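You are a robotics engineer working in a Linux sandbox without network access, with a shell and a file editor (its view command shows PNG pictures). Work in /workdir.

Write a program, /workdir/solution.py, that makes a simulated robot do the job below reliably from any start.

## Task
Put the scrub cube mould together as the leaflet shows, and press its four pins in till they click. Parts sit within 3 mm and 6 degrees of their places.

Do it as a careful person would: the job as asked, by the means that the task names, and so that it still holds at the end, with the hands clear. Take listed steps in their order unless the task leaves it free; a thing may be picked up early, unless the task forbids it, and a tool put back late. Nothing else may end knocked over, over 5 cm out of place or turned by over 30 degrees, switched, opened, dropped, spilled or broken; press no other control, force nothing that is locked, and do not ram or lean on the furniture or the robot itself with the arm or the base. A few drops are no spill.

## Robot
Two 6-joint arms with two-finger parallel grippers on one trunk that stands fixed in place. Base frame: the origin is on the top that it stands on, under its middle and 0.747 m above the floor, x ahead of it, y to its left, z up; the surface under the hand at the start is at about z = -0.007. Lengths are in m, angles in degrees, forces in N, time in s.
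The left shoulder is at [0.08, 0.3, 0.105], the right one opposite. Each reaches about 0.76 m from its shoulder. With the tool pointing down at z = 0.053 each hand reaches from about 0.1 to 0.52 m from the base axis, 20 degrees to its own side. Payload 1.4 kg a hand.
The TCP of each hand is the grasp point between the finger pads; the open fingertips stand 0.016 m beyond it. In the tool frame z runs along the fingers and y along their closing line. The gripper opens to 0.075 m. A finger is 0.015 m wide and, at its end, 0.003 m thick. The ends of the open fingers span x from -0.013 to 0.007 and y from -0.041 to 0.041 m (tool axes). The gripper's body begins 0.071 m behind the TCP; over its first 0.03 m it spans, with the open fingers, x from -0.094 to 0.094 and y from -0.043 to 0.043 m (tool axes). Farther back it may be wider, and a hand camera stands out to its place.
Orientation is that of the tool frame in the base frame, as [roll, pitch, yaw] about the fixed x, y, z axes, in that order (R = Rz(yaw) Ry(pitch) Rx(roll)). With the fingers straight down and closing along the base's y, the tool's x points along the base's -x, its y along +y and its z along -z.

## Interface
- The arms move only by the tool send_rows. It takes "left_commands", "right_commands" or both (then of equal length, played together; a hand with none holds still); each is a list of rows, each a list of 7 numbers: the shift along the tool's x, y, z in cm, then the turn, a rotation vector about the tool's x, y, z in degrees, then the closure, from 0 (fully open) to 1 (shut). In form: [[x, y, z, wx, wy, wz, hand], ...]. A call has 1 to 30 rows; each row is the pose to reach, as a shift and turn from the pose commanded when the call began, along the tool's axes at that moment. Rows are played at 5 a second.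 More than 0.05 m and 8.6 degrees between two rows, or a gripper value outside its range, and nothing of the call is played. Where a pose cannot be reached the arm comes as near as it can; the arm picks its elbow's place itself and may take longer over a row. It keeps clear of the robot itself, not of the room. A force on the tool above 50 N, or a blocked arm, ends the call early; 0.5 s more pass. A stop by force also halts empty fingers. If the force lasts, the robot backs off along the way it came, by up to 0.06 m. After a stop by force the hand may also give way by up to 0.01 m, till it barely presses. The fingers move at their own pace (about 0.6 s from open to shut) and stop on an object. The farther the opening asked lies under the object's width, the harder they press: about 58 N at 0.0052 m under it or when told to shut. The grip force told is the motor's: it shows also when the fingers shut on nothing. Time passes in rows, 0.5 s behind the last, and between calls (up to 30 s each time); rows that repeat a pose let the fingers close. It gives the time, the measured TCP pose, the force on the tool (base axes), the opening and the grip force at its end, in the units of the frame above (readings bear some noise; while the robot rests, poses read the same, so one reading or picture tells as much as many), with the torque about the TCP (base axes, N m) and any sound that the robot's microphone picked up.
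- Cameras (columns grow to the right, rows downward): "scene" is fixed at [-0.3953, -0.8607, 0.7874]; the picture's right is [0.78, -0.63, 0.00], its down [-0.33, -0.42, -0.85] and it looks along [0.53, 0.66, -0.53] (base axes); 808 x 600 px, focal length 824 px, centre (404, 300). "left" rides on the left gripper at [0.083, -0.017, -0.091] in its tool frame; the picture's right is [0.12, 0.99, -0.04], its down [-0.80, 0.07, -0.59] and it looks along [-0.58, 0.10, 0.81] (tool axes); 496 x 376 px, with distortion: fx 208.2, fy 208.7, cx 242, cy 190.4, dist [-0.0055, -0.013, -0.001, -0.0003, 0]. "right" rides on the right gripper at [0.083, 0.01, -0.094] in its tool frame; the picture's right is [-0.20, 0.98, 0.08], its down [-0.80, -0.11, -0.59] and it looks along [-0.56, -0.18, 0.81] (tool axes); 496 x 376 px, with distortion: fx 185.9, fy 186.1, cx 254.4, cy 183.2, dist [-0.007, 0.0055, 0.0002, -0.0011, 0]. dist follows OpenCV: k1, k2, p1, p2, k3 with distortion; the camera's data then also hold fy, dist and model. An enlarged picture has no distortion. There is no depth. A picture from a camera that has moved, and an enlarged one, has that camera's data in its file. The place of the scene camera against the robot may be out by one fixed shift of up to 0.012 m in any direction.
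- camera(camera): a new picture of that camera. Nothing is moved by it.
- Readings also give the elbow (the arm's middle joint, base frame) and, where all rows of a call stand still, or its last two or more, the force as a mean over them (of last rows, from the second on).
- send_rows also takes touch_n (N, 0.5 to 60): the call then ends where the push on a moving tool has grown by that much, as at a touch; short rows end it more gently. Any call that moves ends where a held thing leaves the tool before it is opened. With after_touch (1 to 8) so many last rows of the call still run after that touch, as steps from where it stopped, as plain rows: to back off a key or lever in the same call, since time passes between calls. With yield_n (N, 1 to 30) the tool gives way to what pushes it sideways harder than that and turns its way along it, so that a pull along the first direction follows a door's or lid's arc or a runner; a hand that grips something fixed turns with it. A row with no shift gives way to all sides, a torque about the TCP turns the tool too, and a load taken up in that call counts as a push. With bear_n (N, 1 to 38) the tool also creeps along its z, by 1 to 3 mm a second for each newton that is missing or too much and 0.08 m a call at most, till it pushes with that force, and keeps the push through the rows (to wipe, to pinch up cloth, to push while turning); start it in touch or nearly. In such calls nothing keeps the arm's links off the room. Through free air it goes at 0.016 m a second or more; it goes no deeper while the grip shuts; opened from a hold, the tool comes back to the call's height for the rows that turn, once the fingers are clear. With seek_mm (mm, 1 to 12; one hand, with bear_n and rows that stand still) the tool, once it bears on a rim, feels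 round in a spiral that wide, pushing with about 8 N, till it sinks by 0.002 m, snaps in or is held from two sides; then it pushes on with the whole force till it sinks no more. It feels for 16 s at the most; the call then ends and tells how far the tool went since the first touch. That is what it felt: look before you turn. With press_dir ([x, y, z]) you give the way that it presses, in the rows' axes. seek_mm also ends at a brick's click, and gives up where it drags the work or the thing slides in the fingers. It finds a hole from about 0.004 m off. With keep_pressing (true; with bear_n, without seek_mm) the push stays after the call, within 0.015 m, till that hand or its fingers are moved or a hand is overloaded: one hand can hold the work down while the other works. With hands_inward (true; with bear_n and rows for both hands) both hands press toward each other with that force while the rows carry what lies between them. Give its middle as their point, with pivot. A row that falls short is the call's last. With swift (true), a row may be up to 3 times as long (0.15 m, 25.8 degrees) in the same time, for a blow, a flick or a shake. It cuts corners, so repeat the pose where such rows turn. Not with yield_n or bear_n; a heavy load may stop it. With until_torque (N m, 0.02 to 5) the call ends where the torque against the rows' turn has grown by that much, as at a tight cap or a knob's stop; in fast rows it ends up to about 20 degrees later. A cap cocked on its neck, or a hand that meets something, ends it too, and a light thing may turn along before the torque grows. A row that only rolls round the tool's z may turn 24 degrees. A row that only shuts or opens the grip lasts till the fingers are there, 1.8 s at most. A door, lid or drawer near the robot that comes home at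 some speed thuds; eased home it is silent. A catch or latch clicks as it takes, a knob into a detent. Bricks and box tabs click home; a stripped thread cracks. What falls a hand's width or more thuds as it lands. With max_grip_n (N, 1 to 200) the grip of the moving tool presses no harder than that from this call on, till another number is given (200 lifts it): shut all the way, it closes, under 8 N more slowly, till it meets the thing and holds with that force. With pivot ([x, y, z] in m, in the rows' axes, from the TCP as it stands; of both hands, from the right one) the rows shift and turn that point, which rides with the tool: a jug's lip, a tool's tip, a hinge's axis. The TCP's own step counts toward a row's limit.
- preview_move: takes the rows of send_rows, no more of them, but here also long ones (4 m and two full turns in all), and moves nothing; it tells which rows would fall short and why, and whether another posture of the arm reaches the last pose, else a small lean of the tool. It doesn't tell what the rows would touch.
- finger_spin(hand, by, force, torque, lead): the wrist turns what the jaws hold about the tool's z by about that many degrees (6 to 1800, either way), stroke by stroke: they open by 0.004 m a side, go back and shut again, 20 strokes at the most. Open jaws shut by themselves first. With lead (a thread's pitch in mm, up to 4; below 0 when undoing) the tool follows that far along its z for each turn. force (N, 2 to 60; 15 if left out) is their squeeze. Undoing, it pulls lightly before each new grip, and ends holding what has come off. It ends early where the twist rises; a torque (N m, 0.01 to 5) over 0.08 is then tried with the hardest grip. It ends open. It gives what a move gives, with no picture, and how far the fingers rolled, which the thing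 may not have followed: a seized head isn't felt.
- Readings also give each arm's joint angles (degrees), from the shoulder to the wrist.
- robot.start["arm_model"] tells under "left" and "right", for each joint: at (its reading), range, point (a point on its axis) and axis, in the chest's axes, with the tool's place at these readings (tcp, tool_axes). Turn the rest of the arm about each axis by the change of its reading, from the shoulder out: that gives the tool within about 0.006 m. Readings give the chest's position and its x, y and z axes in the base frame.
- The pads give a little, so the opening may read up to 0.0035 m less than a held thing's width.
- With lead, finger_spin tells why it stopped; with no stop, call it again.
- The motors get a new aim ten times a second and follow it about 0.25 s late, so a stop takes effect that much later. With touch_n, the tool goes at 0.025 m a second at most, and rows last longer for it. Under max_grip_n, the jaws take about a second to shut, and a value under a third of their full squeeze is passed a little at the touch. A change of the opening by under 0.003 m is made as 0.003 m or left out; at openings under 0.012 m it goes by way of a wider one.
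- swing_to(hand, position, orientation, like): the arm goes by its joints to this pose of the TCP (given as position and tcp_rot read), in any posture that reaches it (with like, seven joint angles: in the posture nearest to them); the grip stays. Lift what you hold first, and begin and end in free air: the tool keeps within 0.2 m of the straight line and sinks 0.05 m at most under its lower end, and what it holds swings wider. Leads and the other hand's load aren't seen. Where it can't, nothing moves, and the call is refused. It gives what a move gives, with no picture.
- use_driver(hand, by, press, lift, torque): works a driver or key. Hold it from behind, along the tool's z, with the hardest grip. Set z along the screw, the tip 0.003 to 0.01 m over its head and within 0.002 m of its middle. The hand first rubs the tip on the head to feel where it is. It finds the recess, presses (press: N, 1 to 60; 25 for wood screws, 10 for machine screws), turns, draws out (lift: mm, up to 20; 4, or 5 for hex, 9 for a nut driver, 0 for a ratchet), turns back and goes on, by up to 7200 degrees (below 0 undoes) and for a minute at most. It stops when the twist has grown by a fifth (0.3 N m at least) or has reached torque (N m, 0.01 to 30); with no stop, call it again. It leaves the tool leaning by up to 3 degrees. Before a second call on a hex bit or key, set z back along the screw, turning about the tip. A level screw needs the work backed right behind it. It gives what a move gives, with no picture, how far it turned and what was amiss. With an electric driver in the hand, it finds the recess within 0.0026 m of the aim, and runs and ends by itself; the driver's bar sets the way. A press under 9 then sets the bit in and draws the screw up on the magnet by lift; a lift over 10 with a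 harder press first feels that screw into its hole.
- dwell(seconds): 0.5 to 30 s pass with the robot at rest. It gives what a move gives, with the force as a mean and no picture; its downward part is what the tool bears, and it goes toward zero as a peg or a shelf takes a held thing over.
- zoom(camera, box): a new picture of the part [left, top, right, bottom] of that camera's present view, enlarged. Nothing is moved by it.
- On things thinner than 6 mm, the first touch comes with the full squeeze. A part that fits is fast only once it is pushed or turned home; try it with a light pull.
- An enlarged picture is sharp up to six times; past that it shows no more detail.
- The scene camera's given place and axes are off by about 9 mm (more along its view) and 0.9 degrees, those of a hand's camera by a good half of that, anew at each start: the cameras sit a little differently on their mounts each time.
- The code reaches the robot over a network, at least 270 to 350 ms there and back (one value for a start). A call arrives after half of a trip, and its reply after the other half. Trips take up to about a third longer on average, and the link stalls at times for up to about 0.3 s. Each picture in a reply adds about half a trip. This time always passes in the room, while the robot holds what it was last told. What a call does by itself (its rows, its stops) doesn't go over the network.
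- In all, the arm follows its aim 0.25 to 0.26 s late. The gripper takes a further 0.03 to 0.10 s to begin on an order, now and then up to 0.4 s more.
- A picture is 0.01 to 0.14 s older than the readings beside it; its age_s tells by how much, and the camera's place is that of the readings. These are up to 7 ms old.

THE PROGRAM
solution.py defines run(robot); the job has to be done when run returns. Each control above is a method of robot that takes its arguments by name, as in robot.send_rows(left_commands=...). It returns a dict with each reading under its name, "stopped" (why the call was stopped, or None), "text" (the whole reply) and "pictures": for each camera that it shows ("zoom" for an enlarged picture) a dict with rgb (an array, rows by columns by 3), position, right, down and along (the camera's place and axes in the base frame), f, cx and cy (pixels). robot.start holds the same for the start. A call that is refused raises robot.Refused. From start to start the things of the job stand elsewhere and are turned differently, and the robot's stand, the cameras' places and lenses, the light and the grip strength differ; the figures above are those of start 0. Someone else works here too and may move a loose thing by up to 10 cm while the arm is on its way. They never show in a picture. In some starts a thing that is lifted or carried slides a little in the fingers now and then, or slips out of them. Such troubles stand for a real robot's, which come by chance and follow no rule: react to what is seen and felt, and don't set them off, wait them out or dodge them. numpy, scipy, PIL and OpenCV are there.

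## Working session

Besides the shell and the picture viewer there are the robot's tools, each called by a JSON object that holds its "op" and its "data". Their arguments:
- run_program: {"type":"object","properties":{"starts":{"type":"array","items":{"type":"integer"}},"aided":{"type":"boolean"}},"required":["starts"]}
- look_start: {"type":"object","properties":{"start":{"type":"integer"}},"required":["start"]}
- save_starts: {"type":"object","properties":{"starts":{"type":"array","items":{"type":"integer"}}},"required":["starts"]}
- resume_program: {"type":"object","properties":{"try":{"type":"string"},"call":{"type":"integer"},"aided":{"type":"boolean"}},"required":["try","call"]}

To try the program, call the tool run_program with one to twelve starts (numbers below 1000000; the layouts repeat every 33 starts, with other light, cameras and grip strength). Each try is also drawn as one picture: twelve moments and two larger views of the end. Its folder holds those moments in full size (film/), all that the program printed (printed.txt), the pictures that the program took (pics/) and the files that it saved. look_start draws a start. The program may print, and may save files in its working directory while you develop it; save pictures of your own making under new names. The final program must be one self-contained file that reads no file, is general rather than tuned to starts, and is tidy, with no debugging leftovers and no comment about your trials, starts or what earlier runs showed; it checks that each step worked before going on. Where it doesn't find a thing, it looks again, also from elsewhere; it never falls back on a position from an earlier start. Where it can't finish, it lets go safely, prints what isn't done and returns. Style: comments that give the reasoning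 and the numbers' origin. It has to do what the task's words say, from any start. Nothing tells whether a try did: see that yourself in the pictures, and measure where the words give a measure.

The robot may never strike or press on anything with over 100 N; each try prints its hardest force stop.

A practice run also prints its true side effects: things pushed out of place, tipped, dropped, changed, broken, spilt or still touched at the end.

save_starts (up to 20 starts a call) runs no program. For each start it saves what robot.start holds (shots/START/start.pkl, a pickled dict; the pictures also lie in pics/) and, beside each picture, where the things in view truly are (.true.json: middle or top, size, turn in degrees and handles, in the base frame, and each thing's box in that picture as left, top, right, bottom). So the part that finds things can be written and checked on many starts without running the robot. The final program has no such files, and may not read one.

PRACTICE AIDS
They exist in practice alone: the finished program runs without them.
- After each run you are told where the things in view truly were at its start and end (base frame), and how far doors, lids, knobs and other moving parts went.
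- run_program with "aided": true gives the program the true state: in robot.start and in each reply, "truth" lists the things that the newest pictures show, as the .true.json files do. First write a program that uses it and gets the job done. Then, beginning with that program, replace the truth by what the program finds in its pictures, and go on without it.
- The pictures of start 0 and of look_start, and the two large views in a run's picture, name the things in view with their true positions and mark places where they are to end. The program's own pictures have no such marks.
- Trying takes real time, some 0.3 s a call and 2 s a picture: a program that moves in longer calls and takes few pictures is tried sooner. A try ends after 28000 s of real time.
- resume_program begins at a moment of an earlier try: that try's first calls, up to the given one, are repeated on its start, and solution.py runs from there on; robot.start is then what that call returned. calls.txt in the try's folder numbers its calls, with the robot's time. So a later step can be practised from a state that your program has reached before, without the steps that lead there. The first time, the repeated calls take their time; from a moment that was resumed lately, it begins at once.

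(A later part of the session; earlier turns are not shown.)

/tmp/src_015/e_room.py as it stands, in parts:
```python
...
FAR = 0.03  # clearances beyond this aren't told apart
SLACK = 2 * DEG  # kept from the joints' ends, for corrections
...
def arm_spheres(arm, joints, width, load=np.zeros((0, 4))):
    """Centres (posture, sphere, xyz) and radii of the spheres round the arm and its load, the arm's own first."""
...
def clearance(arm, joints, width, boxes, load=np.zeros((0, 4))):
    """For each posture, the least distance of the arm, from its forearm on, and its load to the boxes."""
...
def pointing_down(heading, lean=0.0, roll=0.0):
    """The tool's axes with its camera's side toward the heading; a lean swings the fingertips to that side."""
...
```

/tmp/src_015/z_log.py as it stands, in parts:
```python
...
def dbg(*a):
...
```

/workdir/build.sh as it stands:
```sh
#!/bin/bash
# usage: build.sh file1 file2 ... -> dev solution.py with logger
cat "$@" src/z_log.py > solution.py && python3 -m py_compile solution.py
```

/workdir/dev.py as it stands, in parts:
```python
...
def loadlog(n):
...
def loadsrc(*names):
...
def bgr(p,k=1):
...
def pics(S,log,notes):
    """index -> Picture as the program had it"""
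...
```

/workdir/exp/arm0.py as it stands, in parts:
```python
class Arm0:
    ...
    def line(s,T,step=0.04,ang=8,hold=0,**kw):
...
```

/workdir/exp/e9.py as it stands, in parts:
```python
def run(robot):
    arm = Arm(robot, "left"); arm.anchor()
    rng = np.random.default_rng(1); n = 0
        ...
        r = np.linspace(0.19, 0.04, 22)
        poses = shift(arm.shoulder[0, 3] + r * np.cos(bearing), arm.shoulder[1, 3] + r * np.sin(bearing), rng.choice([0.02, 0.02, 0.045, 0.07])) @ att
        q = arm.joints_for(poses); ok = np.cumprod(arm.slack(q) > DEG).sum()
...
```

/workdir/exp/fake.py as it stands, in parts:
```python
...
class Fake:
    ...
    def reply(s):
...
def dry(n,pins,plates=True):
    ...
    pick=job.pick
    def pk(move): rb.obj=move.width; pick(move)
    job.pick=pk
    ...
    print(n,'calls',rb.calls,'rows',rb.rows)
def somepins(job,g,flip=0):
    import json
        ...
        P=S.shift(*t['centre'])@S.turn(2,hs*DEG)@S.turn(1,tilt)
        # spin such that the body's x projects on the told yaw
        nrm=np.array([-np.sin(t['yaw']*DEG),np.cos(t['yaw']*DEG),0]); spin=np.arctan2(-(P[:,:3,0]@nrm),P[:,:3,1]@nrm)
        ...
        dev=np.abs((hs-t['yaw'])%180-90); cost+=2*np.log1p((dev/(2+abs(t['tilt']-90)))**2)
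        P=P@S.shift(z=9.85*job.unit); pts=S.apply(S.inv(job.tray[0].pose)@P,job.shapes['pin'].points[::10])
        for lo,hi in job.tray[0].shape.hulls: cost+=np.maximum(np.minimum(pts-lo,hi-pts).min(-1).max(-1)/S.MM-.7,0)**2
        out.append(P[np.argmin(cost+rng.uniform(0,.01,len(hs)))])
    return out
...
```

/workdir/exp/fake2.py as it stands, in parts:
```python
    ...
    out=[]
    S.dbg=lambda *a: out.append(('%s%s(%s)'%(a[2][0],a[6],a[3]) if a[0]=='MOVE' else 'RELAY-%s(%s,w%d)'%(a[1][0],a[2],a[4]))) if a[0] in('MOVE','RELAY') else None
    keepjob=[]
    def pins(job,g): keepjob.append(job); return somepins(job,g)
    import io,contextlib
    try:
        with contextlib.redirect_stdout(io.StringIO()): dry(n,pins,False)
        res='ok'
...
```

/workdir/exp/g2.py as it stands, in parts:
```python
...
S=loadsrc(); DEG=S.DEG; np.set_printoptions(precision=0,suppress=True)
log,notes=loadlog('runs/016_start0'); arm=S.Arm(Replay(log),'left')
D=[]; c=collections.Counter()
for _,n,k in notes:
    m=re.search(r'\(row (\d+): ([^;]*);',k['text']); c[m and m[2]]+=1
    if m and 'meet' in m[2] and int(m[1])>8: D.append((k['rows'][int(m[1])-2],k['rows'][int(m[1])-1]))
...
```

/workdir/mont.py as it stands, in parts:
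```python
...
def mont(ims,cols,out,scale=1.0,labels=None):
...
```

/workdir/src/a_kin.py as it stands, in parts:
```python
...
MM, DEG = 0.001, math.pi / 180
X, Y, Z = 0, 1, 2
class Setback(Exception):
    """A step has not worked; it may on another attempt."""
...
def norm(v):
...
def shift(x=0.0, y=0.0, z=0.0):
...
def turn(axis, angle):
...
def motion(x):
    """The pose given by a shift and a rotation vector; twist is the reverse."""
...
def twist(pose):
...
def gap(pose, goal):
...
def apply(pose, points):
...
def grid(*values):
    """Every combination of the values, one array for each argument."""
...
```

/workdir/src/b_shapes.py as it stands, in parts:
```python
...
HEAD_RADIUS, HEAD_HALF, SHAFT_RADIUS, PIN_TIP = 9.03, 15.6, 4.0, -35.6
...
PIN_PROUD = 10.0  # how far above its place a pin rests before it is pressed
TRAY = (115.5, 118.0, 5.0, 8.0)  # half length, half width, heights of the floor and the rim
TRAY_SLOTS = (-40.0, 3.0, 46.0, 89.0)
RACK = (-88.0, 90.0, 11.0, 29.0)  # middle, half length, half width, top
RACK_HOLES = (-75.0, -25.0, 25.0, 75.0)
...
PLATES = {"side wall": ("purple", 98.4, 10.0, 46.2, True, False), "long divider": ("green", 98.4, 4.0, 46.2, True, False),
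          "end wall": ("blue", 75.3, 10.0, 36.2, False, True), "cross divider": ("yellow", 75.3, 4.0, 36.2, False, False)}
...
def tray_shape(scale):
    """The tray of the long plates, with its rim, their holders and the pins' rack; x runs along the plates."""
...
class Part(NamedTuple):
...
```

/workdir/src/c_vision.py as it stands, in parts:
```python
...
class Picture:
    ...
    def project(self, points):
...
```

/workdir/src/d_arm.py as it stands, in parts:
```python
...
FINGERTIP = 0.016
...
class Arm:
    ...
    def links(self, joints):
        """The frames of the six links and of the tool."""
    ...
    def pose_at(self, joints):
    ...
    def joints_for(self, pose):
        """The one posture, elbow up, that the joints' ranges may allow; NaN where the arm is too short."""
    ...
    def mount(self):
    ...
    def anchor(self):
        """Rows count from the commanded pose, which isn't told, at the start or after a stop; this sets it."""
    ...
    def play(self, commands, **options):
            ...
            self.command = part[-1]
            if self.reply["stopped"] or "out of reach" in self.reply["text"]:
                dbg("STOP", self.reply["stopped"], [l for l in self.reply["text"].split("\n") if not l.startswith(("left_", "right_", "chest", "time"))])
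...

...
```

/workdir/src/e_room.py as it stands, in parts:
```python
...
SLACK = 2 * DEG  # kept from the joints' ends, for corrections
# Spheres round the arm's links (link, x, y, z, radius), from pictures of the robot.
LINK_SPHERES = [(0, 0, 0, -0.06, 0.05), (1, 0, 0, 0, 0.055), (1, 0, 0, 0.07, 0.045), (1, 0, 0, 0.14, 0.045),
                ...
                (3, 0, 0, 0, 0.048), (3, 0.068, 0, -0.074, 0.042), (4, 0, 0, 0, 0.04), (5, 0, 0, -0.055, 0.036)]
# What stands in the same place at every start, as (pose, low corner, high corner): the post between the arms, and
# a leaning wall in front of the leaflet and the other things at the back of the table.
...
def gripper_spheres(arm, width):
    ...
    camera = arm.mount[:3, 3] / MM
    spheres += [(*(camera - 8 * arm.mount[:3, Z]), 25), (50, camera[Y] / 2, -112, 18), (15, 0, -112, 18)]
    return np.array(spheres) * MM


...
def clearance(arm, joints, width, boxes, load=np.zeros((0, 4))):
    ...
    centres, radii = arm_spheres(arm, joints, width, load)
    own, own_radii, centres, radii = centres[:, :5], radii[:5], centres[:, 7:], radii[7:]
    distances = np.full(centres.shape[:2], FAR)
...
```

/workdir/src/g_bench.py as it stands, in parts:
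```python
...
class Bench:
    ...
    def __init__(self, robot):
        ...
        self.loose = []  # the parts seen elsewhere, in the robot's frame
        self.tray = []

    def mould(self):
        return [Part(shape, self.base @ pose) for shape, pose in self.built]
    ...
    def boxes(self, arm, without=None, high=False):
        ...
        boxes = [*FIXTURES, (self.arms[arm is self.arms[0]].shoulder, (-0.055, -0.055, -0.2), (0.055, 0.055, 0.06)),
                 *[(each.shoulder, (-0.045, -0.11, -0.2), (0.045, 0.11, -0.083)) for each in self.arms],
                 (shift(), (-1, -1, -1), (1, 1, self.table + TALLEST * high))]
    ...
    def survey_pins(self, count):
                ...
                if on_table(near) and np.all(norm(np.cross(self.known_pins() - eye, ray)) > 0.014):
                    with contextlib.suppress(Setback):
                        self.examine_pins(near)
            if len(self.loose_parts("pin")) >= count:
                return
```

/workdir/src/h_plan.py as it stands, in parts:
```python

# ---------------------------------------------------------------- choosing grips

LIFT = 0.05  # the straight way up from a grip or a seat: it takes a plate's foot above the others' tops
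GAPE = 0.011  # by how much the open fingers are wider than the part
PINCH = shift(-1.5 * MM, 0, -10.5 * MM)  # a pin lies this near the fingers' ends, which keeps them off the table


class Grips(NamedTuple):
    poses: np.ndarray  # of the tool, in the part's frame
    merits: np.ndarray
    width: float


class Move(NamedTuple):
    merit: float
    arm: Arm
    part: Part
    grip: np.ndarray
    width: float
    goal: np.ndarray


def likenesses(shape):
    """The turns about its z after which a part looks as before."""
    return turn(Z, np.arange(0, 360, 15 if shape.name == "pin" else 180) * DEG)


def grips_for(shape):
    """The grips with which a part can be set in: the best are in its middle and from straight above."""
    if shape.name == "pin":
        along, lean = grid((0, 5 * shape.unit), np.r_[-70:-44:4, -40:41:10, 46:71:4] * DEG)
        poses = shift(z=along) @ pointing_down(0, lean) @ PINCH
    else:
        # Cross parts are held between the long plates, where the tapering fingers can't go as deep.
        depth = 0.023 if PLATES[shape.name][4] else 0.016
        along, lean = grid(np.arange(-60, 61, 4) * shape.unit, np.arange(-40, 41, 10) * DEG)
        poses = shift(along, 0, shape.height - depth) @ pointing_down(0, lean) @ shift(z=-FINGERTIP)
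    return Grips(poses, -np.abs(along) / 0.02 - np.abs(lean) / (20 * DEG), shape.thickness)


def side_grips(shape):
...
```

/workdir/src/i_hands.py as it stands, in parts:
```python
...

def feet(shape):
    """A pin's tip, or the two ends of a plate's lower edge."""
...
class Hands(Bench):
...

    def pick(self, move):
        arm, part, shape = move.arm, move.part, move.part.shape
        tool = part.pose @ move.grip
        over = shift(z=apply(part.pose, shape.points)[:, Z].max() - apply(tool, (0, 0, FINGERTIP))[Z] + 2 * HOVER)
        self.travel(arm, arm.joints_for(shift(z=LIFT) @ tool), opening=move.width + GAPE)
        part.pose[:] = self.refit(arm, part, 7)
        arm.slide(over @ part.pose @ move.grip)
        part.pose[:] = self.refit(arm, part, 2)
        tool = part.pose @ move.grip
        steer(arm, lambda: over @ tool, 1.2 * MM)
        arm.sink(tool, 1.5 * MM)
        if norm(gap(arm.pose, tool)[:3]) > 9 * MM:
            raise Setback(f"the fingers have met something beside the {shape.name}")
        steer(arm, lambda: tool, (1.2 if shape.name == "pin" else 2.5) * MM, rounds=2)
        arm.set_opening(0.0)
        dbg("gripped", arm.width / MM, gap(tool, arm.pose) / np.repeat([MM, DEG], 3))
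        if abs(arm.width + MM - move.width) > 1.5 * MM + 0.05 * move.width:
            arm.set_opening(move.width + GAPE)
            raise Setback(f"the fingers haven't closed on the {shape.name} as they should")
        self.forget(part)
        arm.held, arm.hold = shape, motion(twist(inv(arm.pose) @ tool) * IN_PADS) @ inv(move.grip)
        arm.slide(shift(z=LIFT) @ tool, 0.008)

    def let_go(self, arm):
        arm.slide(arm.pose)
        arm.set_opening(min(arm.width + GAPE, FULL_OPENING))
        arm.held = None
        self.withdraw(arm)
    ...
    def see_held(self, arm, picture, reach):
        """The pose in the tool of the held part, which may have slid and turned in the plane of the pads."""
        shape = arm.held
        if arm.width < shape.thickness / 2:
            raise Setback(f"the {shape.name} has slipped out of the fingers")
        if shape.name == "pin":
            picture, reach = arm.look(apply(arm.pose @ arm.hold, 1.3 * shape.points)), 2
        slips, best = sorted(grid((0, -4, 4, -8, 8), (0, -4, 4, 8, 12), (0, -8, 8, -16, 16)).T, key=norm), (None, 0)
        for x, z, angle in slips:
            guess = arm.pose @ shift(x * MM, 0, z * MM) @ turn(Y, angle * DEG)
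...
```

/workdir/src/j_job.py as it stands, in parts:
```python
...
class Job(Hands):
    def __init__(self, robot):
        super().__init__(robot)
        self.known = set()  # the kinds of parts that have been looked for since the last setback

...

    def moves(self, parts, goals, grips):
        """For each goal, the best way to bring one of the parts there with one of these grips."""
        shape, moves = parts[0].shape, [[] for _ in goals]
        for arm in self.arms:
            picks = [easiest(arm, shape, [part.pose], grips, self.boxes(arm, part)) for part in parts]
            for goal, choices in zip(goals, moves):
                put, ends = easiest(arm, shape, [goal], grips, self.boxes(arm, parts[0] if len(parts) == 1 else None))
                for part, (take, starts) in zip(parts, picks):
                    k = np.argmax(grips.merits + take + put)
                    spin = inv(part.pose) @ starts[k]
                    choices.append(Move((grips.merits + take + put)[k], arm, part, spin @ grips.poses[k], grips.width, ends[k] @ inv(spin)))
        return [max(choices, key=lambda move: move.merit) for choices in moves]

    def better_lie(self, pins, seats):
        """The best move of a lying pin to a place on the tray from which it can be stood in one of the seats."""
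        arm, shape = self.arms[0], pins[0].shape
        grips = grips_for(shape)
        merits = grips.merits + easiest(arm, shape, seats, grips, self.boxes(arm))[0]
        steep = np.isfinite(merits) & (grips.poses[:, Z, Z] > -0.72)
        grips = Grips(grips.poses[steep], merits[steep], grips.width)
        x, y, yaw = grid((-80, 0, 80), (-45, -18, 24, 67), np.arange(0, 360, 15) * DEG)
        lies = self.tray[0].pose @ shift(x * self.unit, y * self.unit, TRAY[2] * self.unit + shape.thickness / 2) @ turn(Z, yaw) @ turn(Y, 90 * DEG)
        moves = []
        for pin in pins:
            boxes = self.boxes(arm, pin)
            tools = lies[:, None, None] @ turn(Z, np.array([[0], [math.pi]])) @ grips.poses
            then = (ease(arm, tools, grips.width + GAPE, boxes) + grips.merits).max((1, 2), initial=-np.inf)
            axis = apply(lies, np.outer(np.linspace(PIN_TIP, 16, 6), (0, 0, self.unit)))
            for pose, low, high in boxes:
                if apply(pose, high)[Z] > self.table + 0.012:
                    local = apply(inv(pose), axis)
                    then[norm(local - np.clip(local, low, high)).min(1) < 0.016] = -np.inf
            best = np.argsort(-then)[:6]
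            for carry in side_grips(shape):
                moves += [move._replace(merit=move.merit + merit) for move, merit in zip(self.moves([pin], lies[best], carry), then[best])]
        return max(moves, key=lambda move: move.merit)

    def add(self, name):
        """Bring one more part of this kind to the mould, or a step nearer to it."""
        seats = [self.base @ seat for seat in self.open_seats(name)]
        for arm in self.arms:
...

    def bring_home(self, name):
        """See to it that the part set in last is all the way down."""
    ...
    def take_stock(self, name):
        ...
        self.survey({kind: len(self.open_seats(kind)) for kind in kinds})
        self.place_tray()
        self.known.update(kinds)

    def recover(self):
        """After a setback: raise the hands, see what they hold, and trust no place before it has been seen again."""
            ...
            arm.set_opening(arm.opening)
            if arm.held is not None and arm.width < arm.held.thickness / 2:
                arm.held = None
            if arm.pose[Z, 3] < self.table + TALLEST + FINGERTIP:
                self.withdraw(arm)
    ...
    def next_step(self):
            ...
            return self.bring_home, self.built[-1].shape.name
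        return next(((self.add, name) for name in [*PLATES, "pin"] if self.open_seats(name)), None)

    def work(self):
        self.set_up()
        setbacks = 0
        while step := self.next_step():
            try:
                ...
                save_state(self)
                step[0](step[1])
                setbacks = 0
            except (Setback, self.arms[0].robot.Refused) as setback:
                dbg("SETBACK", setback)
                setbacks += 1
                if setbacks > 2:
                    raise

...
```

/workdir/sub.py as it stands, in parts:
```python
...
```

```bash
cd /workdir && cat >> dev.py <<'E'
def scatter(x,y,c=None,size=(520,420),equal=False,name=''):
    im=np.full((size[1],size[0],3),255,np.uint8); x,y=np.array(x,float),np.array(y,float)
    sx,sy=(size[0]-60)/np.ptp(x),(size[1]-50)/np.ptp(y)
    if equal: sx=sy=min(sx,sy)
    X=lambda v:int(45+(v-x.min())*sx); Y=lambda v:int(size[1]-30-(v-y.min())*sy)
    for v,f,h in((x,X,0),(y,Y,1)):
        st=10**np.floor(np.log10(np.ptp(v)/4)); st*=[m for m in(1,2,5,10) if np.ptp(v)/st/m<10][0]
        for t in np.arange(np.ceil(v.min()/st)*st,v.max(),st):
            cv2.line(im,*(((40,f(t)),(size[0],f(t))) if h else ((f(t),0),(f(t),size[1]-22))),(220,220,220)); cv2.putText(im,'%g'%round(t,6),(2,f(t)+4) if h else (f(t)-12,size[1]-8),0,.4,(0,0,0))
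    cs=cv2.applyColorMap(np.uint8((np.array(c)-np.min(c))/np.ptp(c)*255),cv2.COLORMAP_JET)[:,0] if c is not None else np.zeros((len(x),3))
    for a,b,k in zip(x,y,cs): cv2.circle(im,(X(a),Y(b)),3,k.tolist(),-1)
    cv2.putText(im,name+(' c %.3g..%.3g'%(np.min(c),np.max(c)) if c is not None else ''),(50,14),0,.45,(0,0,0)); return im
E
python3 - <<'E'
from sub import *
between('exp/g2.py','    import matplotlib;',None,'''    T=arm.pose_at(free); L=arm.links(free)[1]
    d=S.apply(S.inv(T)@L,[(0,0,0)])[:,0]*1000
    cv2.imwrite('v/g2.png',np.hstack([scatter(d[:,0],d[:,1],d[:,2],equal=True,name='J2 in tool'),scatter(np.degrees(np.arctan2(d[:,1],d[:,0])),cf,d[:,2],name='my clearance')]))
''')
E
python3 exp/g2.py
```

```text
Counter({"the arm would meet the robot's body": 259, 'early': 15, 'joint 6 at its end (1 is at the shoulder)': 1})
245 [-27. -22. -11.  -0.  10.  30.  30.] [-33. -27. -16.  -7.   6.  30.  30.]
```

View /workdir/v/g2.png

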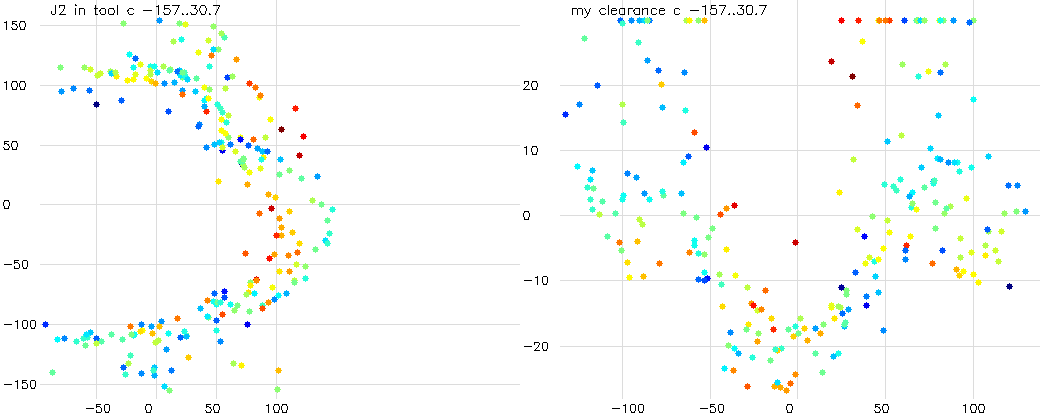

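```bash
cd /workdir && cat > exp/g3.py <<'E'
import sys; sys.path.insert(0,'exp')
from g2 import *
from scipy.optimize import least_squares
MM=S.MM
mid=(free+hit)/2; L=arm.links(mid)
def sdf(p,lo,hi):
    b=np.maximum(lo-p,p-hi); return S.norm(np.maximum(b,0))+np.minimum(b.max(-1),0)
for W in (.075,.03):
    C,Rr=S.arm_spheres(arm,mid,W); C,Rr=C[:,7:]/MM,Rr[7:]/MM
    loc=[S.apply(S.inv(F),C*MM)/MM for F in (np.repeat(arm.shoulder[None],len(mid),0),L[0],L[1])]
    cam=len(Rr)-3
    names='footx footy foottop baser basetop j2r j2y upx upy camr body'.split()
    x0=np.array([45,110,-83,45,-40,45,15,35,40,25,0.])
    def parts(x):
        r=Rr.copy(); r[cam]=x[9]; r[5:17]+=x[10]
        d0=sdf(loc[0],np.array([-x[0],-x[1],-300]),x[:3])
        d1=sdf(loc[1],np.array([0,0,-300]),np.array([0,0,x[4]]))-x[3]
        d2=sdf(loc[2],np.array([0,-x[6],0]),np.array([0,x[6],0]))-x[5]
        d3=sdf(loc[2],np.array([30-x[7],30-x[8],0]),np.array([x[7]-30,x[8]-30,264]))-30
        return np.stack([d0,d1,d2,d3],1)-r
    f=lambda x:np.r_[parts(x).min((1,2)),(x-x0)/10]
    x=least_squares(f,x0,loss='soft_l1',f_scale=3).x; e=f(x)[:len(mid)]
    print(W,dict(zip(names,x.round(0).tolist())),'pct',np.percentile(e,[0,5,25,50,75,95,100]))
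    P=parts(x); w=P.min(2).argmin(1); k=P.min(1).argmin(1); grp=np.digitize(k,[5,17,cam,cam+1])
    for a in range(4): print('  ',['foot','base','j2','upper'][a],[(['link','body','finger','cam','brk'][b],int(m.sum()),int(e[m].mean()),int(e[m].std())) for b in range(5) for m in [(w==a)&(grp==b)] if m.any()])
E
python3 exp/g3.py
```

```text
0.075 {'footx': 33.0, 'footy': 106.0, 'foottop': -48.0, 'baser': 32.0, 'basetop': -40.0, 'j2r': 50.0, 'j2y': -6.0, 'upx': 30.0, 'upy': 48.0, 'camr': 11.0, 'body': 10.0} pct [-18.  -9.  -3.  -0.   3.   8.  43.]
   foot [('body', 3, 2, 3), ('finger', 82, 0, 7), ('cam', 2, 5, 8)]
   base []
   j2 [('link', 1, -7, 0), ('body', 51, 0, 6), ('finger', 46, 0, 3), ('cam', 17, 0, 3), ('brk', 13, -1, 2)]
   upper [('cam', 30, 0, 4)]
0.03 {'footx': 27.0, 'footy': 129.0, 'foottop': -50.0, 'baser': 32.0, 'basetop': -40.0, 'j2r': 49.0, 'j2y': -5.0, 'upx': 30.0, 'upy': 45.0, 'camr': 11.0, 'body': 17.0} pct [-24. -16.  -4.  -0.   3.  11.  38.]
   foot [('body', 16, 0, 8), ('finger', 59, -1, 9), ('cam', 2, 2, 16)]
   base []
   j2 [('body', 113, 0, 8), ('finger', 1, 18, 0), ('cam', 18, 0, 3), ('brk', 9, 0, 3)]
   upper [('cam', 27, 1, 5)]
```

```bash
cd /workdir && python3 - <<'E'
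from sub import *
sub('exp/e9.py','arm.anchor()','arm.anchor(); arm.set_opening(0.03)')
sub('exp/e9.py','n < 260','n < 420')
sub('exp/e9.py','rng.choice([0.02, 0.02, 0.045, 0.07])','rng.choice([0.02, 0.02, 0.045, 0.07]) if n < 150 else rng.uniform(0.005, 0.03)')
E
./build.sh src/[a-e]_*.py exp/e9.py
```

```text
(no output)
```

{"op": "run_program", "data": {"starts": [0], "aided": true}}

```text
start 0: the program ran to its end; ended at 144 s after 422 calls; force stops 0; side effects: none; picture: runs/017_start0/film.png
truly, at the start (base frame, m): side wall middle [0.346, 0.238, 0.02], turned -92.0 degrees; side wall middle [0.387, 0.237, 0.02], turned 88.0 degrees; long divider middle [0.265, 0.241, 0.02], turned -92.0 degrees; long divider middle [0.306, 0.24, 0.02], turned -92.0 degrees; end wall middle [0.338, -0.289, 0.015], turned 85.0 degrees; end wall middle [0.383, -0.293, 0.015], turned 85.0 degrees; cross divider middle [0.216, -0.279, 0.015], turned 85.0 degrees; cross divider middle [0.241, -0.276, 0.015], turned 78.0 degrees; cross divider middle [0.296, -0.286, 0.015], turned 85.0 degrees; locking pin middle [0.222, 0.313, 0.026], turned -92.0 degrees; locking pin middle [0.221, 0.266, 0.026], turned -55.0 degrees; locking pin middle [0.219, 0.218, 0.026], turned 107.0 degrees; locking pin middle [0.218, 0.171, 0.026], turned -92.0 degrees; mould end tray middle [0.3, -0.286, 0.002], turned -95.0 degrees; mould side tray middle [0.303, 0.24, 0.007], turned -92.0 degrees; card pack middle [0.588, -0.309, 0.01], turned -90.0 degrees
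truly, at the end (base frame, m): side wall middle [0.346, 0.238, 0.02], turned -92.0 degrees; side wall middle [0.387, 0.237, 0.02], turned 88.0 degrees; long divider middle [0.265, 0.241, 0.02], turned -92.0 degrees; long divider middle [0.306, 0.24, 0.02], turned -92.0 degrees; end wall middle [0.338, -0.289, 0.015], turned 85.0 degrees; end wall middle [0.383, -0.293, 0.015], turned 85.0 degrees; cross divider middle [0.216, -0.279, 0.015], turned 85.0 degrees; cross divider middle [0.241, -0.276, 0.015], turned 78.0 degrees; cross divider middle [0.296, -0.286, 0.015], turned 85.0 degrees; locking pin middle [0.222, 0.313, 0.026], turned -92.0 degrees; locking pin middle [0.221, 0.266, 0.026], turned -55.0 degrees; locking pin middle [0.219, 0.218, 0.026], turned 107.0 degrees; locking pin middle [0.218, 0.171, 0.026], turned -92.0 degrees; mould end tray middle [0.3, -0.286, 0.002], turned -95.0 degrees; mould side tray middle [0.303, 0.24, 0.007], turned -92.0 degrees; card pack middle [0.588, -0.309, 0.01], turned -90.0 degrees
```

```bash
cd /workdir && python3 - <<'E'
from dev import *
import re,collections
f=lambda r:[int((re.search(r'\(row (\d+):',k['text']) or [0,30])[1]) for _,n,k in loadlog('runs/%s_start0'%r)[1]][:150]
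print(collections.Counter(np.subtract(f('017'),f('016')).tolist()))
E
sed -i 's/016_start0/017_start0/' exp/g2.py; sed -i 's/for W in (.075,.03)/for W in (.03,)/' exp/g3.py; cat >> exp/g3.py <<'E'
tip=S.apply(S.inv(arm.shoulder)@L[-1],[(0,0,.016)])[:,0]/MM
other=P[:,1:].min((1,2))
m=other>12
cv2.imwrite('v/g2.png',np.hstack([scatter(tip[m,0],tip[m,1],tip[m,2],equal=True,size=(400,520),name='tip at foot stops'),scatter(tip[~m,0],tip[~m,1],tip[~m,2],size=(400,520),equal=True,name='other')]))
E
python3 exp/g3.py
```

```text
Counter({3: 44, 0: 42, 2: 27, 4: 16, 1: 9, -1: 5, -2: 2, -3: 1, 12: 1, 5: 1, -4: 1, 10: 1})
0.03 {'footx': 33.0, 'footy': 102.0, 'foottop': -43.0, 'baser': 34.0, 'basetop': -40.0, 'j2r': 43.0, 'j2y': 2.0, 'upx': 26.0, 'upy': 45.0, 'camr': 15.0, 'body': 1.0} pct [-19.  -8.  -3.  -0.   3.   8.  52.]
   foot [('link', 1, -8, 0), ('body', 29, -1, 7), ('finger', 133, 0, 7), ('cam', 11, 0, 5), ('brk', 3, -2, 0)]
   base []
   j2 [('link', 6, -2, 2), ('body', 105, 0, 2), ('finger', 13, 2, 2), ('cam', 39, 0, 3), ('brk', 18, -1, 4)]
   upper [('cam', 34, 0, 4)]
```

View /workdir/v/g2.png

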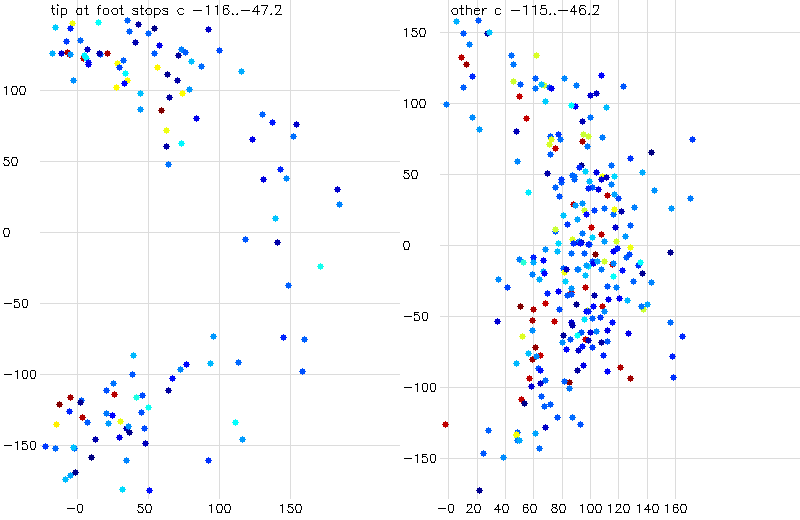

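```bash
cd /workdir && python3 - <<'E'
from sub import *
between('e','# Spheres round the arm','# What stands','''# Spheres round the arm's links (link, x, y, z, radius), from pictures of the robot and from where preview_move has
# the hand meet the arm. The first five make up the upper arm.
LINK_SPHERES = [(1, 0, 0, 0, 0.045), *[(1, 0, 0, z, 0.033) for z in (0.05, 0.1, 0.15, 0.2)], (2, 0.17, 0, 0.06, 0.04),
                (3, 0, 0, 0, 0.048), (3, 0.068, 0, -0.074, 0.042), (4, 0, 0, 0, 0.04), (5, 0, 0, -0.055, 0.036)]
FOOT = ((-0.04, -0.11, -0.2), (0.04, 0.11, -0.04))  # an arm's foot, about its shoulder
''')
sub('e','centres[:, 7:], radii[7:]','centres[:, 5:], radii[5:]')
sub('e','arm.mount[:3, Z]), 25)','arm.mount[:3, Z]), 23)')
sub('g','(each.shoulder, (-0.045, -0.11, -0.2), (0.045, 0.11, -0.083))','(each.shoulder, *FOOT)')
sub('d','''or "out of reach" in self.reply["text"]:''','''or "out of reach" in self.reply["text"] or "short by" in self.reply["text"]:''')
E
grep -rh "short\|out of reach" runs/0*/printed.txt | cut -c1-330 | sort | uniq | head -4
cat > exp/g4.py <<'E'
import sys; sys.path.insert(0,'.')
from dev import *
S=loadsrc(); run=sys.argv[1]
log,notes=loadlog('runs/'+run); P=pics(S,log,notes); job=[k['job'] for i,n,k in notes if n=='state'][-1]; u=job['unit']
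tray=S.tray_shape(u/S.MM); T=job['tray'][0][1]; ims=[]
for i in map(int,sys.argv[2:]):
    p=P[i]; im=bgr(p,1.3)
    for lo,hi in tray.hulls:
        c=S.grid(*zip(lo,hi)).T; uv=(p.project(S.apply(T,c))+.5)*1.3-.5
        for a in range(8):
            for b in (1,2,4):
                if not a&b and (a&1 or b==1): cv2.line(im,tuple(np.int32(uv[a]*16)),tuple(np.int32(uv[a|b]*16)),(0,255,0),1,cv2.LINE_AA,4)
    ims.append(im)
mont(ims,2,'v/show.png',1)
E
python3 exp/g4.py 015_start10 286 293 291 305
```

```text
    raise Setback(f"the {self.hand} arm was stopped: {self.reply['stopped'] or 'out of reach'}")
<run_path>.Setback: the left arm was stopped: out of reach
[86] STOP None ['left hand out of reach, approached as far as the arm can: row 3 (row 3: joint 4 at its end (1 is at the shoulder); short by 0.008 m and 0.0 degrees)', "left joints allow a turn about the tool's z of: [70.0, 0.0]"]
[86] STOP None ['left hand out of reach, approached as far as the arm can: row 3 (row 3: joint 4 at its end (1 is at the shoulder); short by 0.009 m and 0.0 degrees)', "left joints allow a turn about the tool's z of: [70.0, 0.0]"]
```

View /workdir/v/show.png

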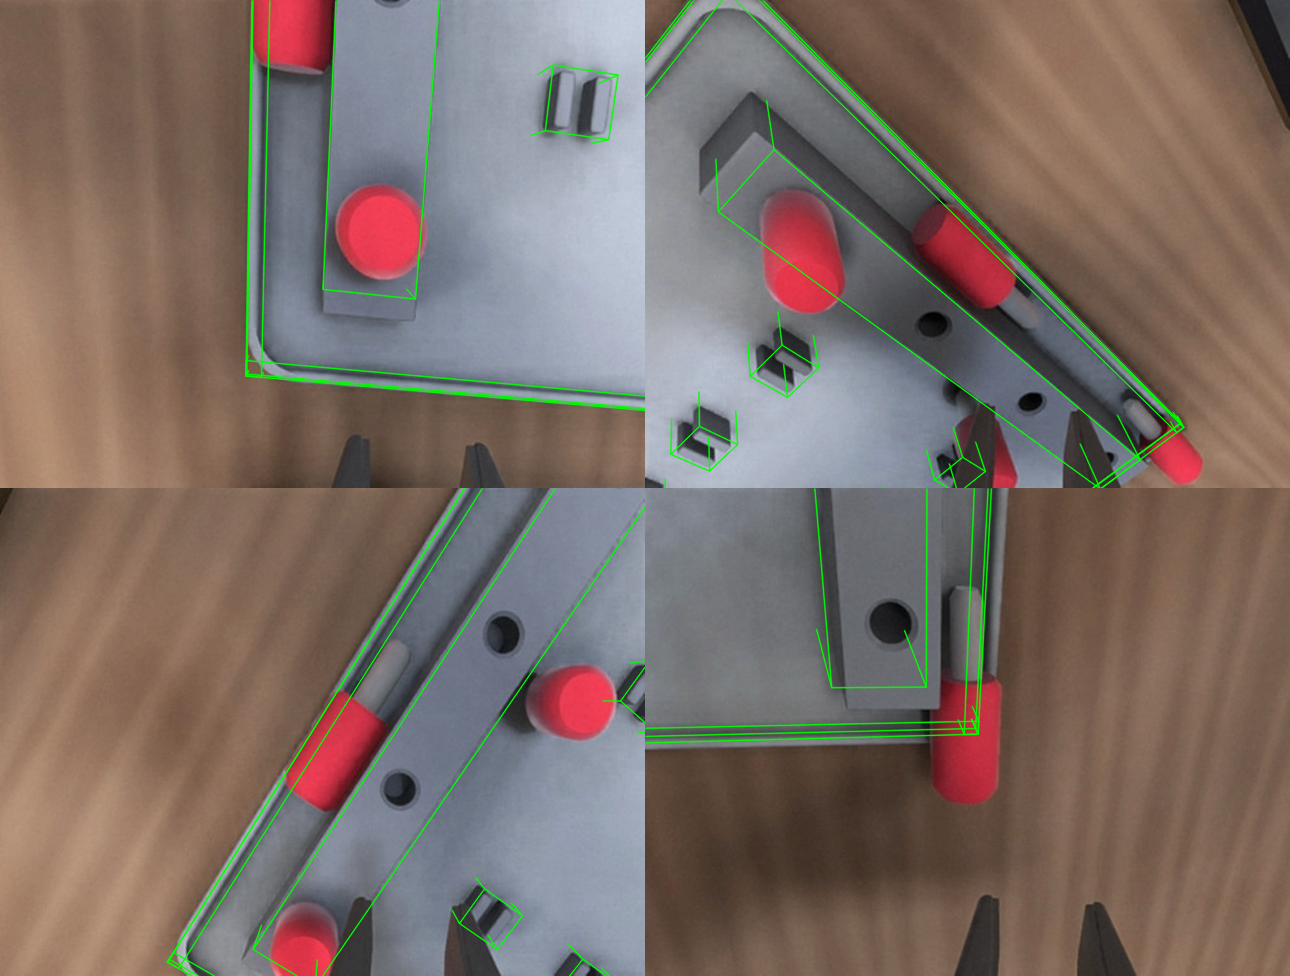

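```bash
cd /workdir && python3 - <<'E'
from sub import *
sub('b','TRAY = (115.5, 118.0, 5.0, 8.0)','TRAY = (116.5, 118.5, 5.0, 10.0)')
sub('b','RACK = (-88.0, 90.0,','RACK = (-88.0, 96.0,')
sub('d',''' or "short by" in self.reply["text"]:''',':')
open('src/h_plan.py','w').write('''

# ---------------------------------------------------------------- choosing grips

LIFT = 0.05  # the straight way up from a grip or a seat: it takes a plate's foot above the others' tops
GAPE = 0.011  # by how much the open fingers are wider than the part
PINCH = shift(-1.5 * MM, 0, -10.5 * MM)  # a pin lies this near the fingers' ends, which keeps them off the table
# Merits are 0 at best; 1 is about the worth of a millimetre of room beside a finger.
LAST_RESORT = -20


class Grips(NamedTuple):
    poses: np.ndarray  # of the tool, in the part's frame
    merits: np.ndarray
    width: float
    opening: float
    offset: np.ndarray = np.eye(4)  # of the open hand; the shutting fingers draw the part into line


class Move(NamedTuple):
    merit: float
    arm: Arm
    part: Part
    grip: np.ndarray
    kind: Grips
    goal: np.ndarray


def likenesses(shape):
    """The turns about its z after which a part looks as before."""
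    return turn(Z, np.arange(0, 360, 10 if shape.name == "pin" else 180) * DEG)


def setting_grips(shape):
    """The grips with which a part can be set in: the best are in its middle and from straight above."""
    if shape.name == "pin":
        along, lean = grid((0, 5 * shape.unit), np.r_[-70:-44:4, -40:41:10, 46:71:4] * DEG)
        poses = shift(z=along) @ pointing_down(0, lean) @ PINCH
    else:
        # Cross parts are held between the long plates, where the tapering fingers can't go as deep.
        depth = 0.023 if PLATES[shape.name][4] else 0.016
        along, lean = grid(np.arange(-60, 61, 4) * shape.unit, np.arange(-40, 41, 10) * DEG)
        poses = shift(along, 0, shape.height - depth) @ pointing_down(0, lean) @ shift(z=-FINGERTIP)
    return Grips(poses, -np.abs(along) / 0.02 - np.abs(lean) / (20 * DEG), shape.thickness, shape.thickness + GAPE)


def carrying_grips(shape):
    """The grips that only carry a lying pin: by its head or, where it lies against something, by its shaft or its ends."""
    along, lean, back = grid((0, -8, 8), np.r_[-135:-44:15, 45:136:15], (0, 2.5))
    head = Grips(shift(z=along * shape.unit) @ pointing_down(0, lean * DEG) @ PINCH @ shift(z=-back * MM),
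                 -np.abs(along) / 10 - np.abs(np.abs(lean) - 90) / 20 - 1.5 * back, shape.thickness, shape.thickness + GAPE)
    # The fingers' slanting backs must lean away from the head.
    lean, width = np.r_[-140:-109:15, 60:136:15], 2 * SHAFT_RADIUS * shape.unit
    shaft = Grips(shift(z=-27 * shape.unit) @ pointing_down(0, lean * DEG) @ PINCH @ shift(z=-2 * MM),
                  -5 - np.abs(np.abs(lean) - 90) / 20, width, width + 0.009)
    top, tip, back = HEAD_HALF * shape.unit, PIN_TIP * shape.unit, shift(z=-2 * MM)
    ends = Grips(shift(z=(top + tip) / 2) @ turn(X, np.array([-90, 90]) * DEG) @ PINCH @ back, np.full(2, -7.0), top - tip, top - tip + GAPE)
    return [head, shaft, ends,
            *(grips._replace(merits=grips.merits - 3, offset=shift(y=side * 3 * MM)) for grips in (head, shaft) for side in (-1, 1)),
            *(shaft._replace(merits=shaft.merits - 3, opening=0.024, offset=turn(Z, side * 30 * DEG)) for side in (-1, 1))]


def ease(arm, poses, opening, boxes, lift=LIFT):
    """For each tool pose, the merit of bringing the open hand straight down to it; -inf if that can't be done."""
    low, high = arm.joints_for(poses), arm.joints_for(shift(z=lift) @ poses)
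    slack, room = np.minimum(arm.slack(low), arm.slack(high)), np.full(poses.shape[:-2], FAR)
    askew = np.abs(poses[..., Z, Y])
    good = (slack > SLACK) & (askew < math.sin(22 * DEG)) & (poses[..., Z, Z] < -0.3)
    for height in (0, lift / 4, lift):
        room[good] = np.minimum(room[good], clearance(arm, arm.joints_for(shift(z=height) @ poses[good]), opening, boxes))
        # Places are known no better than to 2 mm, and the soft arms come to no harm by a graze.
        good &= room > -2 * MM
    cramp = np.minimum(room / MM - 5, 0) + LAST_RESORT * (room < 0.5 * MM)
    # An arm that is nearly stretched follows its commands badly.
    stretch = np.minimum(high[..., 2] / DEG - 50, 0) / 8
    return np.where(good, cramp + np.minimum(slack / DEG - 8, 0) / 3 + stretch - 5 * askew, -np.inf)


def easiest(arm, shape, poses, grips, opening, boxes):
    """For each grip, the best ease with a part at one of these poses or their likenesses, and that pose."""
    poses = (np.array(poses)[:, None] @ likenesses(shape)).reshape(-1, 4, 4)
    eases = ease(arm, poses[:, None] @ grips, opening, boxes)
    return eases.max(0), poses[eases.argmax(0)]
''')
between('j','    def moves(self','    def bring_home(','''    def moves(self, parts, goals, grips):
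        """For each goal that can be served, the best way to bring one of the parts there with one of these grips."""
        shape, best = parts[0].shape, {}
        for arm in self.arms:
            picks = [easiest(arm, shape, [part.pose], grips.poses @ grips.offset, grips.opening, self.boxes(arm, part)) for part in parts]
            takes, starts = (np.array(values) for values in zip(*picks))
            takes += grips.merits
            for tool in self.failed_grips:
                apart = inv(tool) @ starts @ grips.poses @ grips.offset
                takes -= 12 * ((norm(apart[..., :3, 3]) < 0.012) & (np.trace(apart, 0, -2, -1) > 2 + 2 * math.cos(20 * DEG)))
            usable = np.flatnonzero(takes.max(0) > -np.inf)
            for i, goal in enumerate(goals if len(usable) else ()):
                boxes = self.boxes(arm, parts[0] if len(parts) == 1 else None)
                puts, ends = easiest(arm, shape, [goal], grips.poses[usable], grips.width + GAPE, boxes)
                merits = takes[:, usable] + puts
                p, k = np.unravel_index(merits.argmax(), merits.shape)
                if merits.max() > (best[i].merit if i in best else -np.inf):
                    spin = inv(parts[p].pose) @ starts[p, usable[k]]
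                    best[i] = Move(merits.max(), arm, parts[p], spin @ grips.poses[usable[k]], grips, ends[k] @ inv(spin))
        return best

    def lies(self, seats, without=None):
        """For each heading, a free place for a pin to lie on the tray, and the merit of setting it in from there."""
        arm, shape, boxes = self.arms[0], self.shapes["pin"], self.boxes(self.arms[0], without)
        x, y, yaw = grid((-80, 0, 80), (-45, -18, 24, 67), np.arange(0, 360, 15) * DEG)
        lies = self.tray[0].pose @ shift(x * self.unit, y * self.unit, TRAY[2] * self.unit + shape.thickness / 2) @ turn(Z, yaw) @ turn(Y, 90 * DEG)
        grips = setting_grips(shape)
        puts = grips.merits + easiest(arm, shape, seats, grips.poses, grips.opening, boxes)[0]
        slanting = np.isfinite(puts) & (grips.poses[:, Z, Z] > -0.72)
        tools = lies[:, None, None] @ turn(Z, np.array([[0], [math.pi]])) @ grips.poses[slanting]
        merits = (ease(arm, tools, grips.opening, boxes) + puts[slanting]).max((1, 2), initial=LAST_RESORT)
        merits -= np.hypot(x, y - 24) / 100
        axes = apply(lies, np.outer(np.linspace(PIN_TIP, HEAD_HALF, 6), (0, 0, self.unit)))
        for pose, low, high in boxes:
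            if apply(pose, high)[Z] > self.table + 0.008:
                local = apply(inv(pose), axes)
                merits[norm(local - np.clip(local, low, high)).min(1) < 0.016] = -np.inf
        best = merits.reshape(-1, 24).argmax(0) * 24 + np.arange(24)
        return lies[best], merits[best]

    def fetch(self, name):
        """Pick up a part of this kind in such a way that it can be set in or, failing that, laid better."""
        if name not in self.known or not self.loose_parts(name):
            self.take_stock(name)
        parts, seats = self.loose_parts(name), self.base @ np.array(self.open_seats(name))
        if not parts:
            raise Setback(f"no {name} is to be seen")
        moves = list(self.moves(parts, seats, setting_grips(self.shapes[name])).values())
        # The seat that is hardest to serve gets the first choice of the parts.
        move = min((move for move in moves if move.merit > LAST_RESORT), key=lambda move: move.merit, default=None)
        if move is None:
            for pin in parts if name == "pin" else ():
                lies, merits = self.lies(seats, pin)
                moves += [move._replace(merit=move.merit + merits[i]) for grips in carrying_grips(pin.shape)
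                          for i, move in self.moves([pin], lies, grips).items()]
            move = max(moves, key=lambda move: move.merit, default=None)
        if move is None:
            raise Setback(f"no arm can take a {name} from where it is")
        dbg("MOVE", name, move.arm.hand, "%.1f" % move.merit, move.part.pose[:3, 3] / MM, "lean", round(math.acos(min(1, -move.grip[Z, Z])) / DEG), "w", round(move.kind.width / MM), twist(move.kind.offset)[[1, 5]] / (MM, DEG), (inv(self.base) @ move.goal)[:3, 3] / MM)
        self.aim = inv(self.base) @ move.goal
        self.pick(move)

    def deliver(self, arm):
        """Set the held part into the mould; a pin that can't be, as it is held, is laid on the tray for a better grip."""
        shape = arm.held
        self.see_held(arm, None, 6)

        def best_of(goals, merits):
            choices = [easiest(arm, shape, [goal], inv(arm.hold)[None], arm.width + GAPE, self.boxes(arm)) for goal in goals]
            return max(((ease[0] + merit, pose[0]) for (ease, pose), merit in zip(choices, merits)), key=lambda choice: choice[0])

        seats = np.array(self.open_seats(shape.name))
        merit, goal = best_of(self.base @ seats, -10 * (norm(seats[:, :3, 3] - self.aim[:3, 3]) > 0.01))
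        dbg("DELIVER", "%.1f" % merit)
        if merit > -np.inf:
            self.place(arm, inv(self.base) @ goal)
            return
        merit, goal = best_of(*self.lies(self.base @ seats)) if shape.name == "pin" else (merit, goal)
        if merit == -np.inf:
            raise Setback(f"the {shape.name} can't be set in as it is held")
        dbg("LAY", "%.1f" % merit, goal[:3, 3] / MM, goal[:3, Z])
        self.lay_down(arm, goal)

''')
sub('j','''        self.known = set()  # the kinds''','''        self.aim = None  # where the held part was meant to go, in the base's frame
        self.known = set()  # the kinds''')
sub('j','''        return next(((self.add, name)''','''        for arm in self.arms:
            if arm.held is not None:
                return self.deliver, arm
        return next(((self.fetch, name)''')
sub('g','''        self.tray = []
''','''        self.tray = []
        self.failed_grips = []  # the tool's poses
''')
between('i','    def pick(self','    def let_go(','''    def pick(self, move):
        arm, part, shape, grip = move.arm, move.part, move.part.shape, move.grip @ move.kind.offset
        tool = part.pose @ grip
        over = shift(z=apply(part.pose, shape.points)[:, Z].max() - apply(tool, (0, 0, FINGERTIP))[Z] + 2 * HOVER)
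        self.failed_grips.append(tool)
        self.travel(arm, arm.joints_for(shift(z=LIFT) @ tool), opening=move.kind.opening)
        part.pose[:] = self.refit(arm, part, 7)
        arm.slide(over @ part.pose @ grip)
        part.pose[:] = self.refit(arm, part, 2)
        tool = part.pose @ grip
        steer(arm, lambda: over @ tool, 1.2 * MM)
        arm.sink(tool, 1.5 * MM)
        if norm(gap(arm.pose, tool)[:3]) > 9 * MM:
            raise Setback(f"the fingers have met something beside the {shape.name}")
        steer(arm, lambda: tool, (1.2 if shape.name == "pin" else 2.5) * MM, rounds=2)
        arm.set_opening(0.0)
        dbg("gripped", arm.width / MM, gap(tool, arm.pose) / np.repeat([MM, DEG], 3))
        if abs(arm.width + MM - move.kind.width) > 1.5 * MM + 0.05 * move.kind.width:
            arm.set_opening(move.kind.opening)
            raise Setback(f"the fingers haven't closed on the {shape.name} as they should")
        self.forget(part)
        arm.held, arm.hold = shape, motion(twist(inv(arm.pose) @ tool) * IN_PADS) @ inv(move.grip)
        arm.slide(shift(z=LIFT) @ tool, 0.008)
        check_grip(arm)
        self.failed_grips.pop()

''')
sub('i','''        shape = arm.held
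        if arm.width < shape.thickness / 2:
            raise Setback(f"the {shape.name} has slipped out of the fingers")
        if shape.name == "pin":
            picture, reach = arm.look(apply(arm.pose @ arm.hold, 1.3 * shape.points)), 2
''','''        shape = arm.held
        check_grip(arm)
        if shape.name == "pin":
            picture, reach = arm.look(apply(arm.pose @ arm.hold, 1.3 * shape.points)), 2
        elif picture is None:
            picture = arm.look()
''')
sub('i','''def feet(shape):''','''def check_grip(arm):
    # The thinnest part is 4 mm thick, and the pads give by about one.
    if arm.held is not None and arm.width < 1.5 * MM:
        name, arm.held = arm.held.name, None
        raise Setback(f"the {name} has slipped out of the fingers")


def feet(shape):''')
sub('j','''            if arm.held is not None and arm.width < arm.held.thickness / 2:
                arm.held = None
''','''            with contextlib.suppress(Setback):
                check_grip(arm)
''')
sub('j','''        self.place_tray()
''','''        self.place_tray()
        if not self.tray:
            raise Setback("not all of the long plates are to be seen")
''')
sub('j','''                step[0](step[1])
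                setbacks = 0
''','''                count = len(self.built)
                step[0](step[1])
                setbacks, total = 0, total * (count == len(self.built))
''')
sub('j','''        setbacks = 0
        while''','''        setbacks = total = 0
        while''')
sub('j','''                setbacks += 1
                if setbacks > 2:''','''                setbacks += 1
                total += 1
                if setbacks > 2 or total > 5:''')
between('exp/fake.py','    def pk(move)','def somepins','''    def pk(move): rb.obj=move.kind.width; pick(move)
    job.pick=pk
    def add(name):
        job.fetch(name); job.deliver([a for a in job.arms if a.held][0])
    for name in S.PLATES:
        while job.open_seats(name):
            if plates: add(name)
            else: job.built.append(S.Part(job.shapes[name],job.open_seats(name)[0]))
    job.loose=[S.Part(job.shapes['pin'],p) for p in pins(job,g)]
    for it in range(12):
        if not job.loose: break
        k=len(job.built); add('pin')
        if len(job.built)>k: rb.obj=0; job.rises=lambda p:np.array([-.01]); job.bring_home('pin')
    assert not job.loose,'loops'
    print(n,'calls',rb.calls,'rows',rb.rows)
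''')
between('exp/fake.py',"        # spin such that","        P=P@S.shift(z=9.85","""        dev=np.abs((hs-t['yaw'])%180-90); cost=np.minimum((dev/(3+2*abs(t['tilt']-90)))**2,9) if rng.uniform()<.6 else np.zeros(len(hs))
""")
sub('exp/fake.py',"""        out.append(P[np.argmin""","""        w=S.apply(P,job.shapes['pin'].points[::10]); cost+=np.maximum((.104-w[...,0].min(1))*1000,0)**2*(abs(t['centre'][1]-.3)<.11)
        if abs(t['tilt']-90)>5 and t['tilt']>50:
            low=S.apply(S.inv(job.tray[0].pose)@P,np.outer(np.linspace(-33,-16,8) if t['tilt']>90 else np.linspace(-15,15,8),(0,0,job.unit)))
            cost+=np.abs(np.maximum(abs(low[...,0])/job.unit-115,abs(low[...,1])/job.unit-117)).min(1)**2/4
        out.append(P[np.argmin""")
sub('exp/fake2.py',"""('%s%s(%s)'%(a[2][0],a[6],a[3]) if a[0]=='MOVE' else 'RELAY-%s(%s,w%d)'%(a[1][0],a[2],a[4]))) if a[0] in('MOVE','RELAY')""","""('%s%s%s%s(%d)'%(a[2][0],a[6],'' if 14<a[8]<22 else 'S' if a[8]<14 else 'E','o'*int(abs(a[9][0])>1)+'k'*int(abs(a[9][1])>1),-float(a[3])) if a[0]=='MOVE' else 'LAY')) if a[0] in('MOVE','LAY')""")
sub('exp/fake2.py',"return somepins(job,g)","return somepins(job,g,n//100)")
sub('exp/fake2.py',"dry(n,pins,False)","dry(n%100,pins,False)")
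E
cat > par.sh <<'E'
#!/bin/bash
# par.sh script args... : two at a time
s=$1; shift; export OMP_NUM_THREADS=1; printf '%s\n' "$@" | xargs -P2 -n1 python3 $s 2>&1
E
chmod +x par.sh; time ./par.sh exp/fake2.py $(seq 1 39) | sort -n
```

```text
Still running in the background as job /tmp/bash_jobs.1000/329b84366936 (pid 5846).
```

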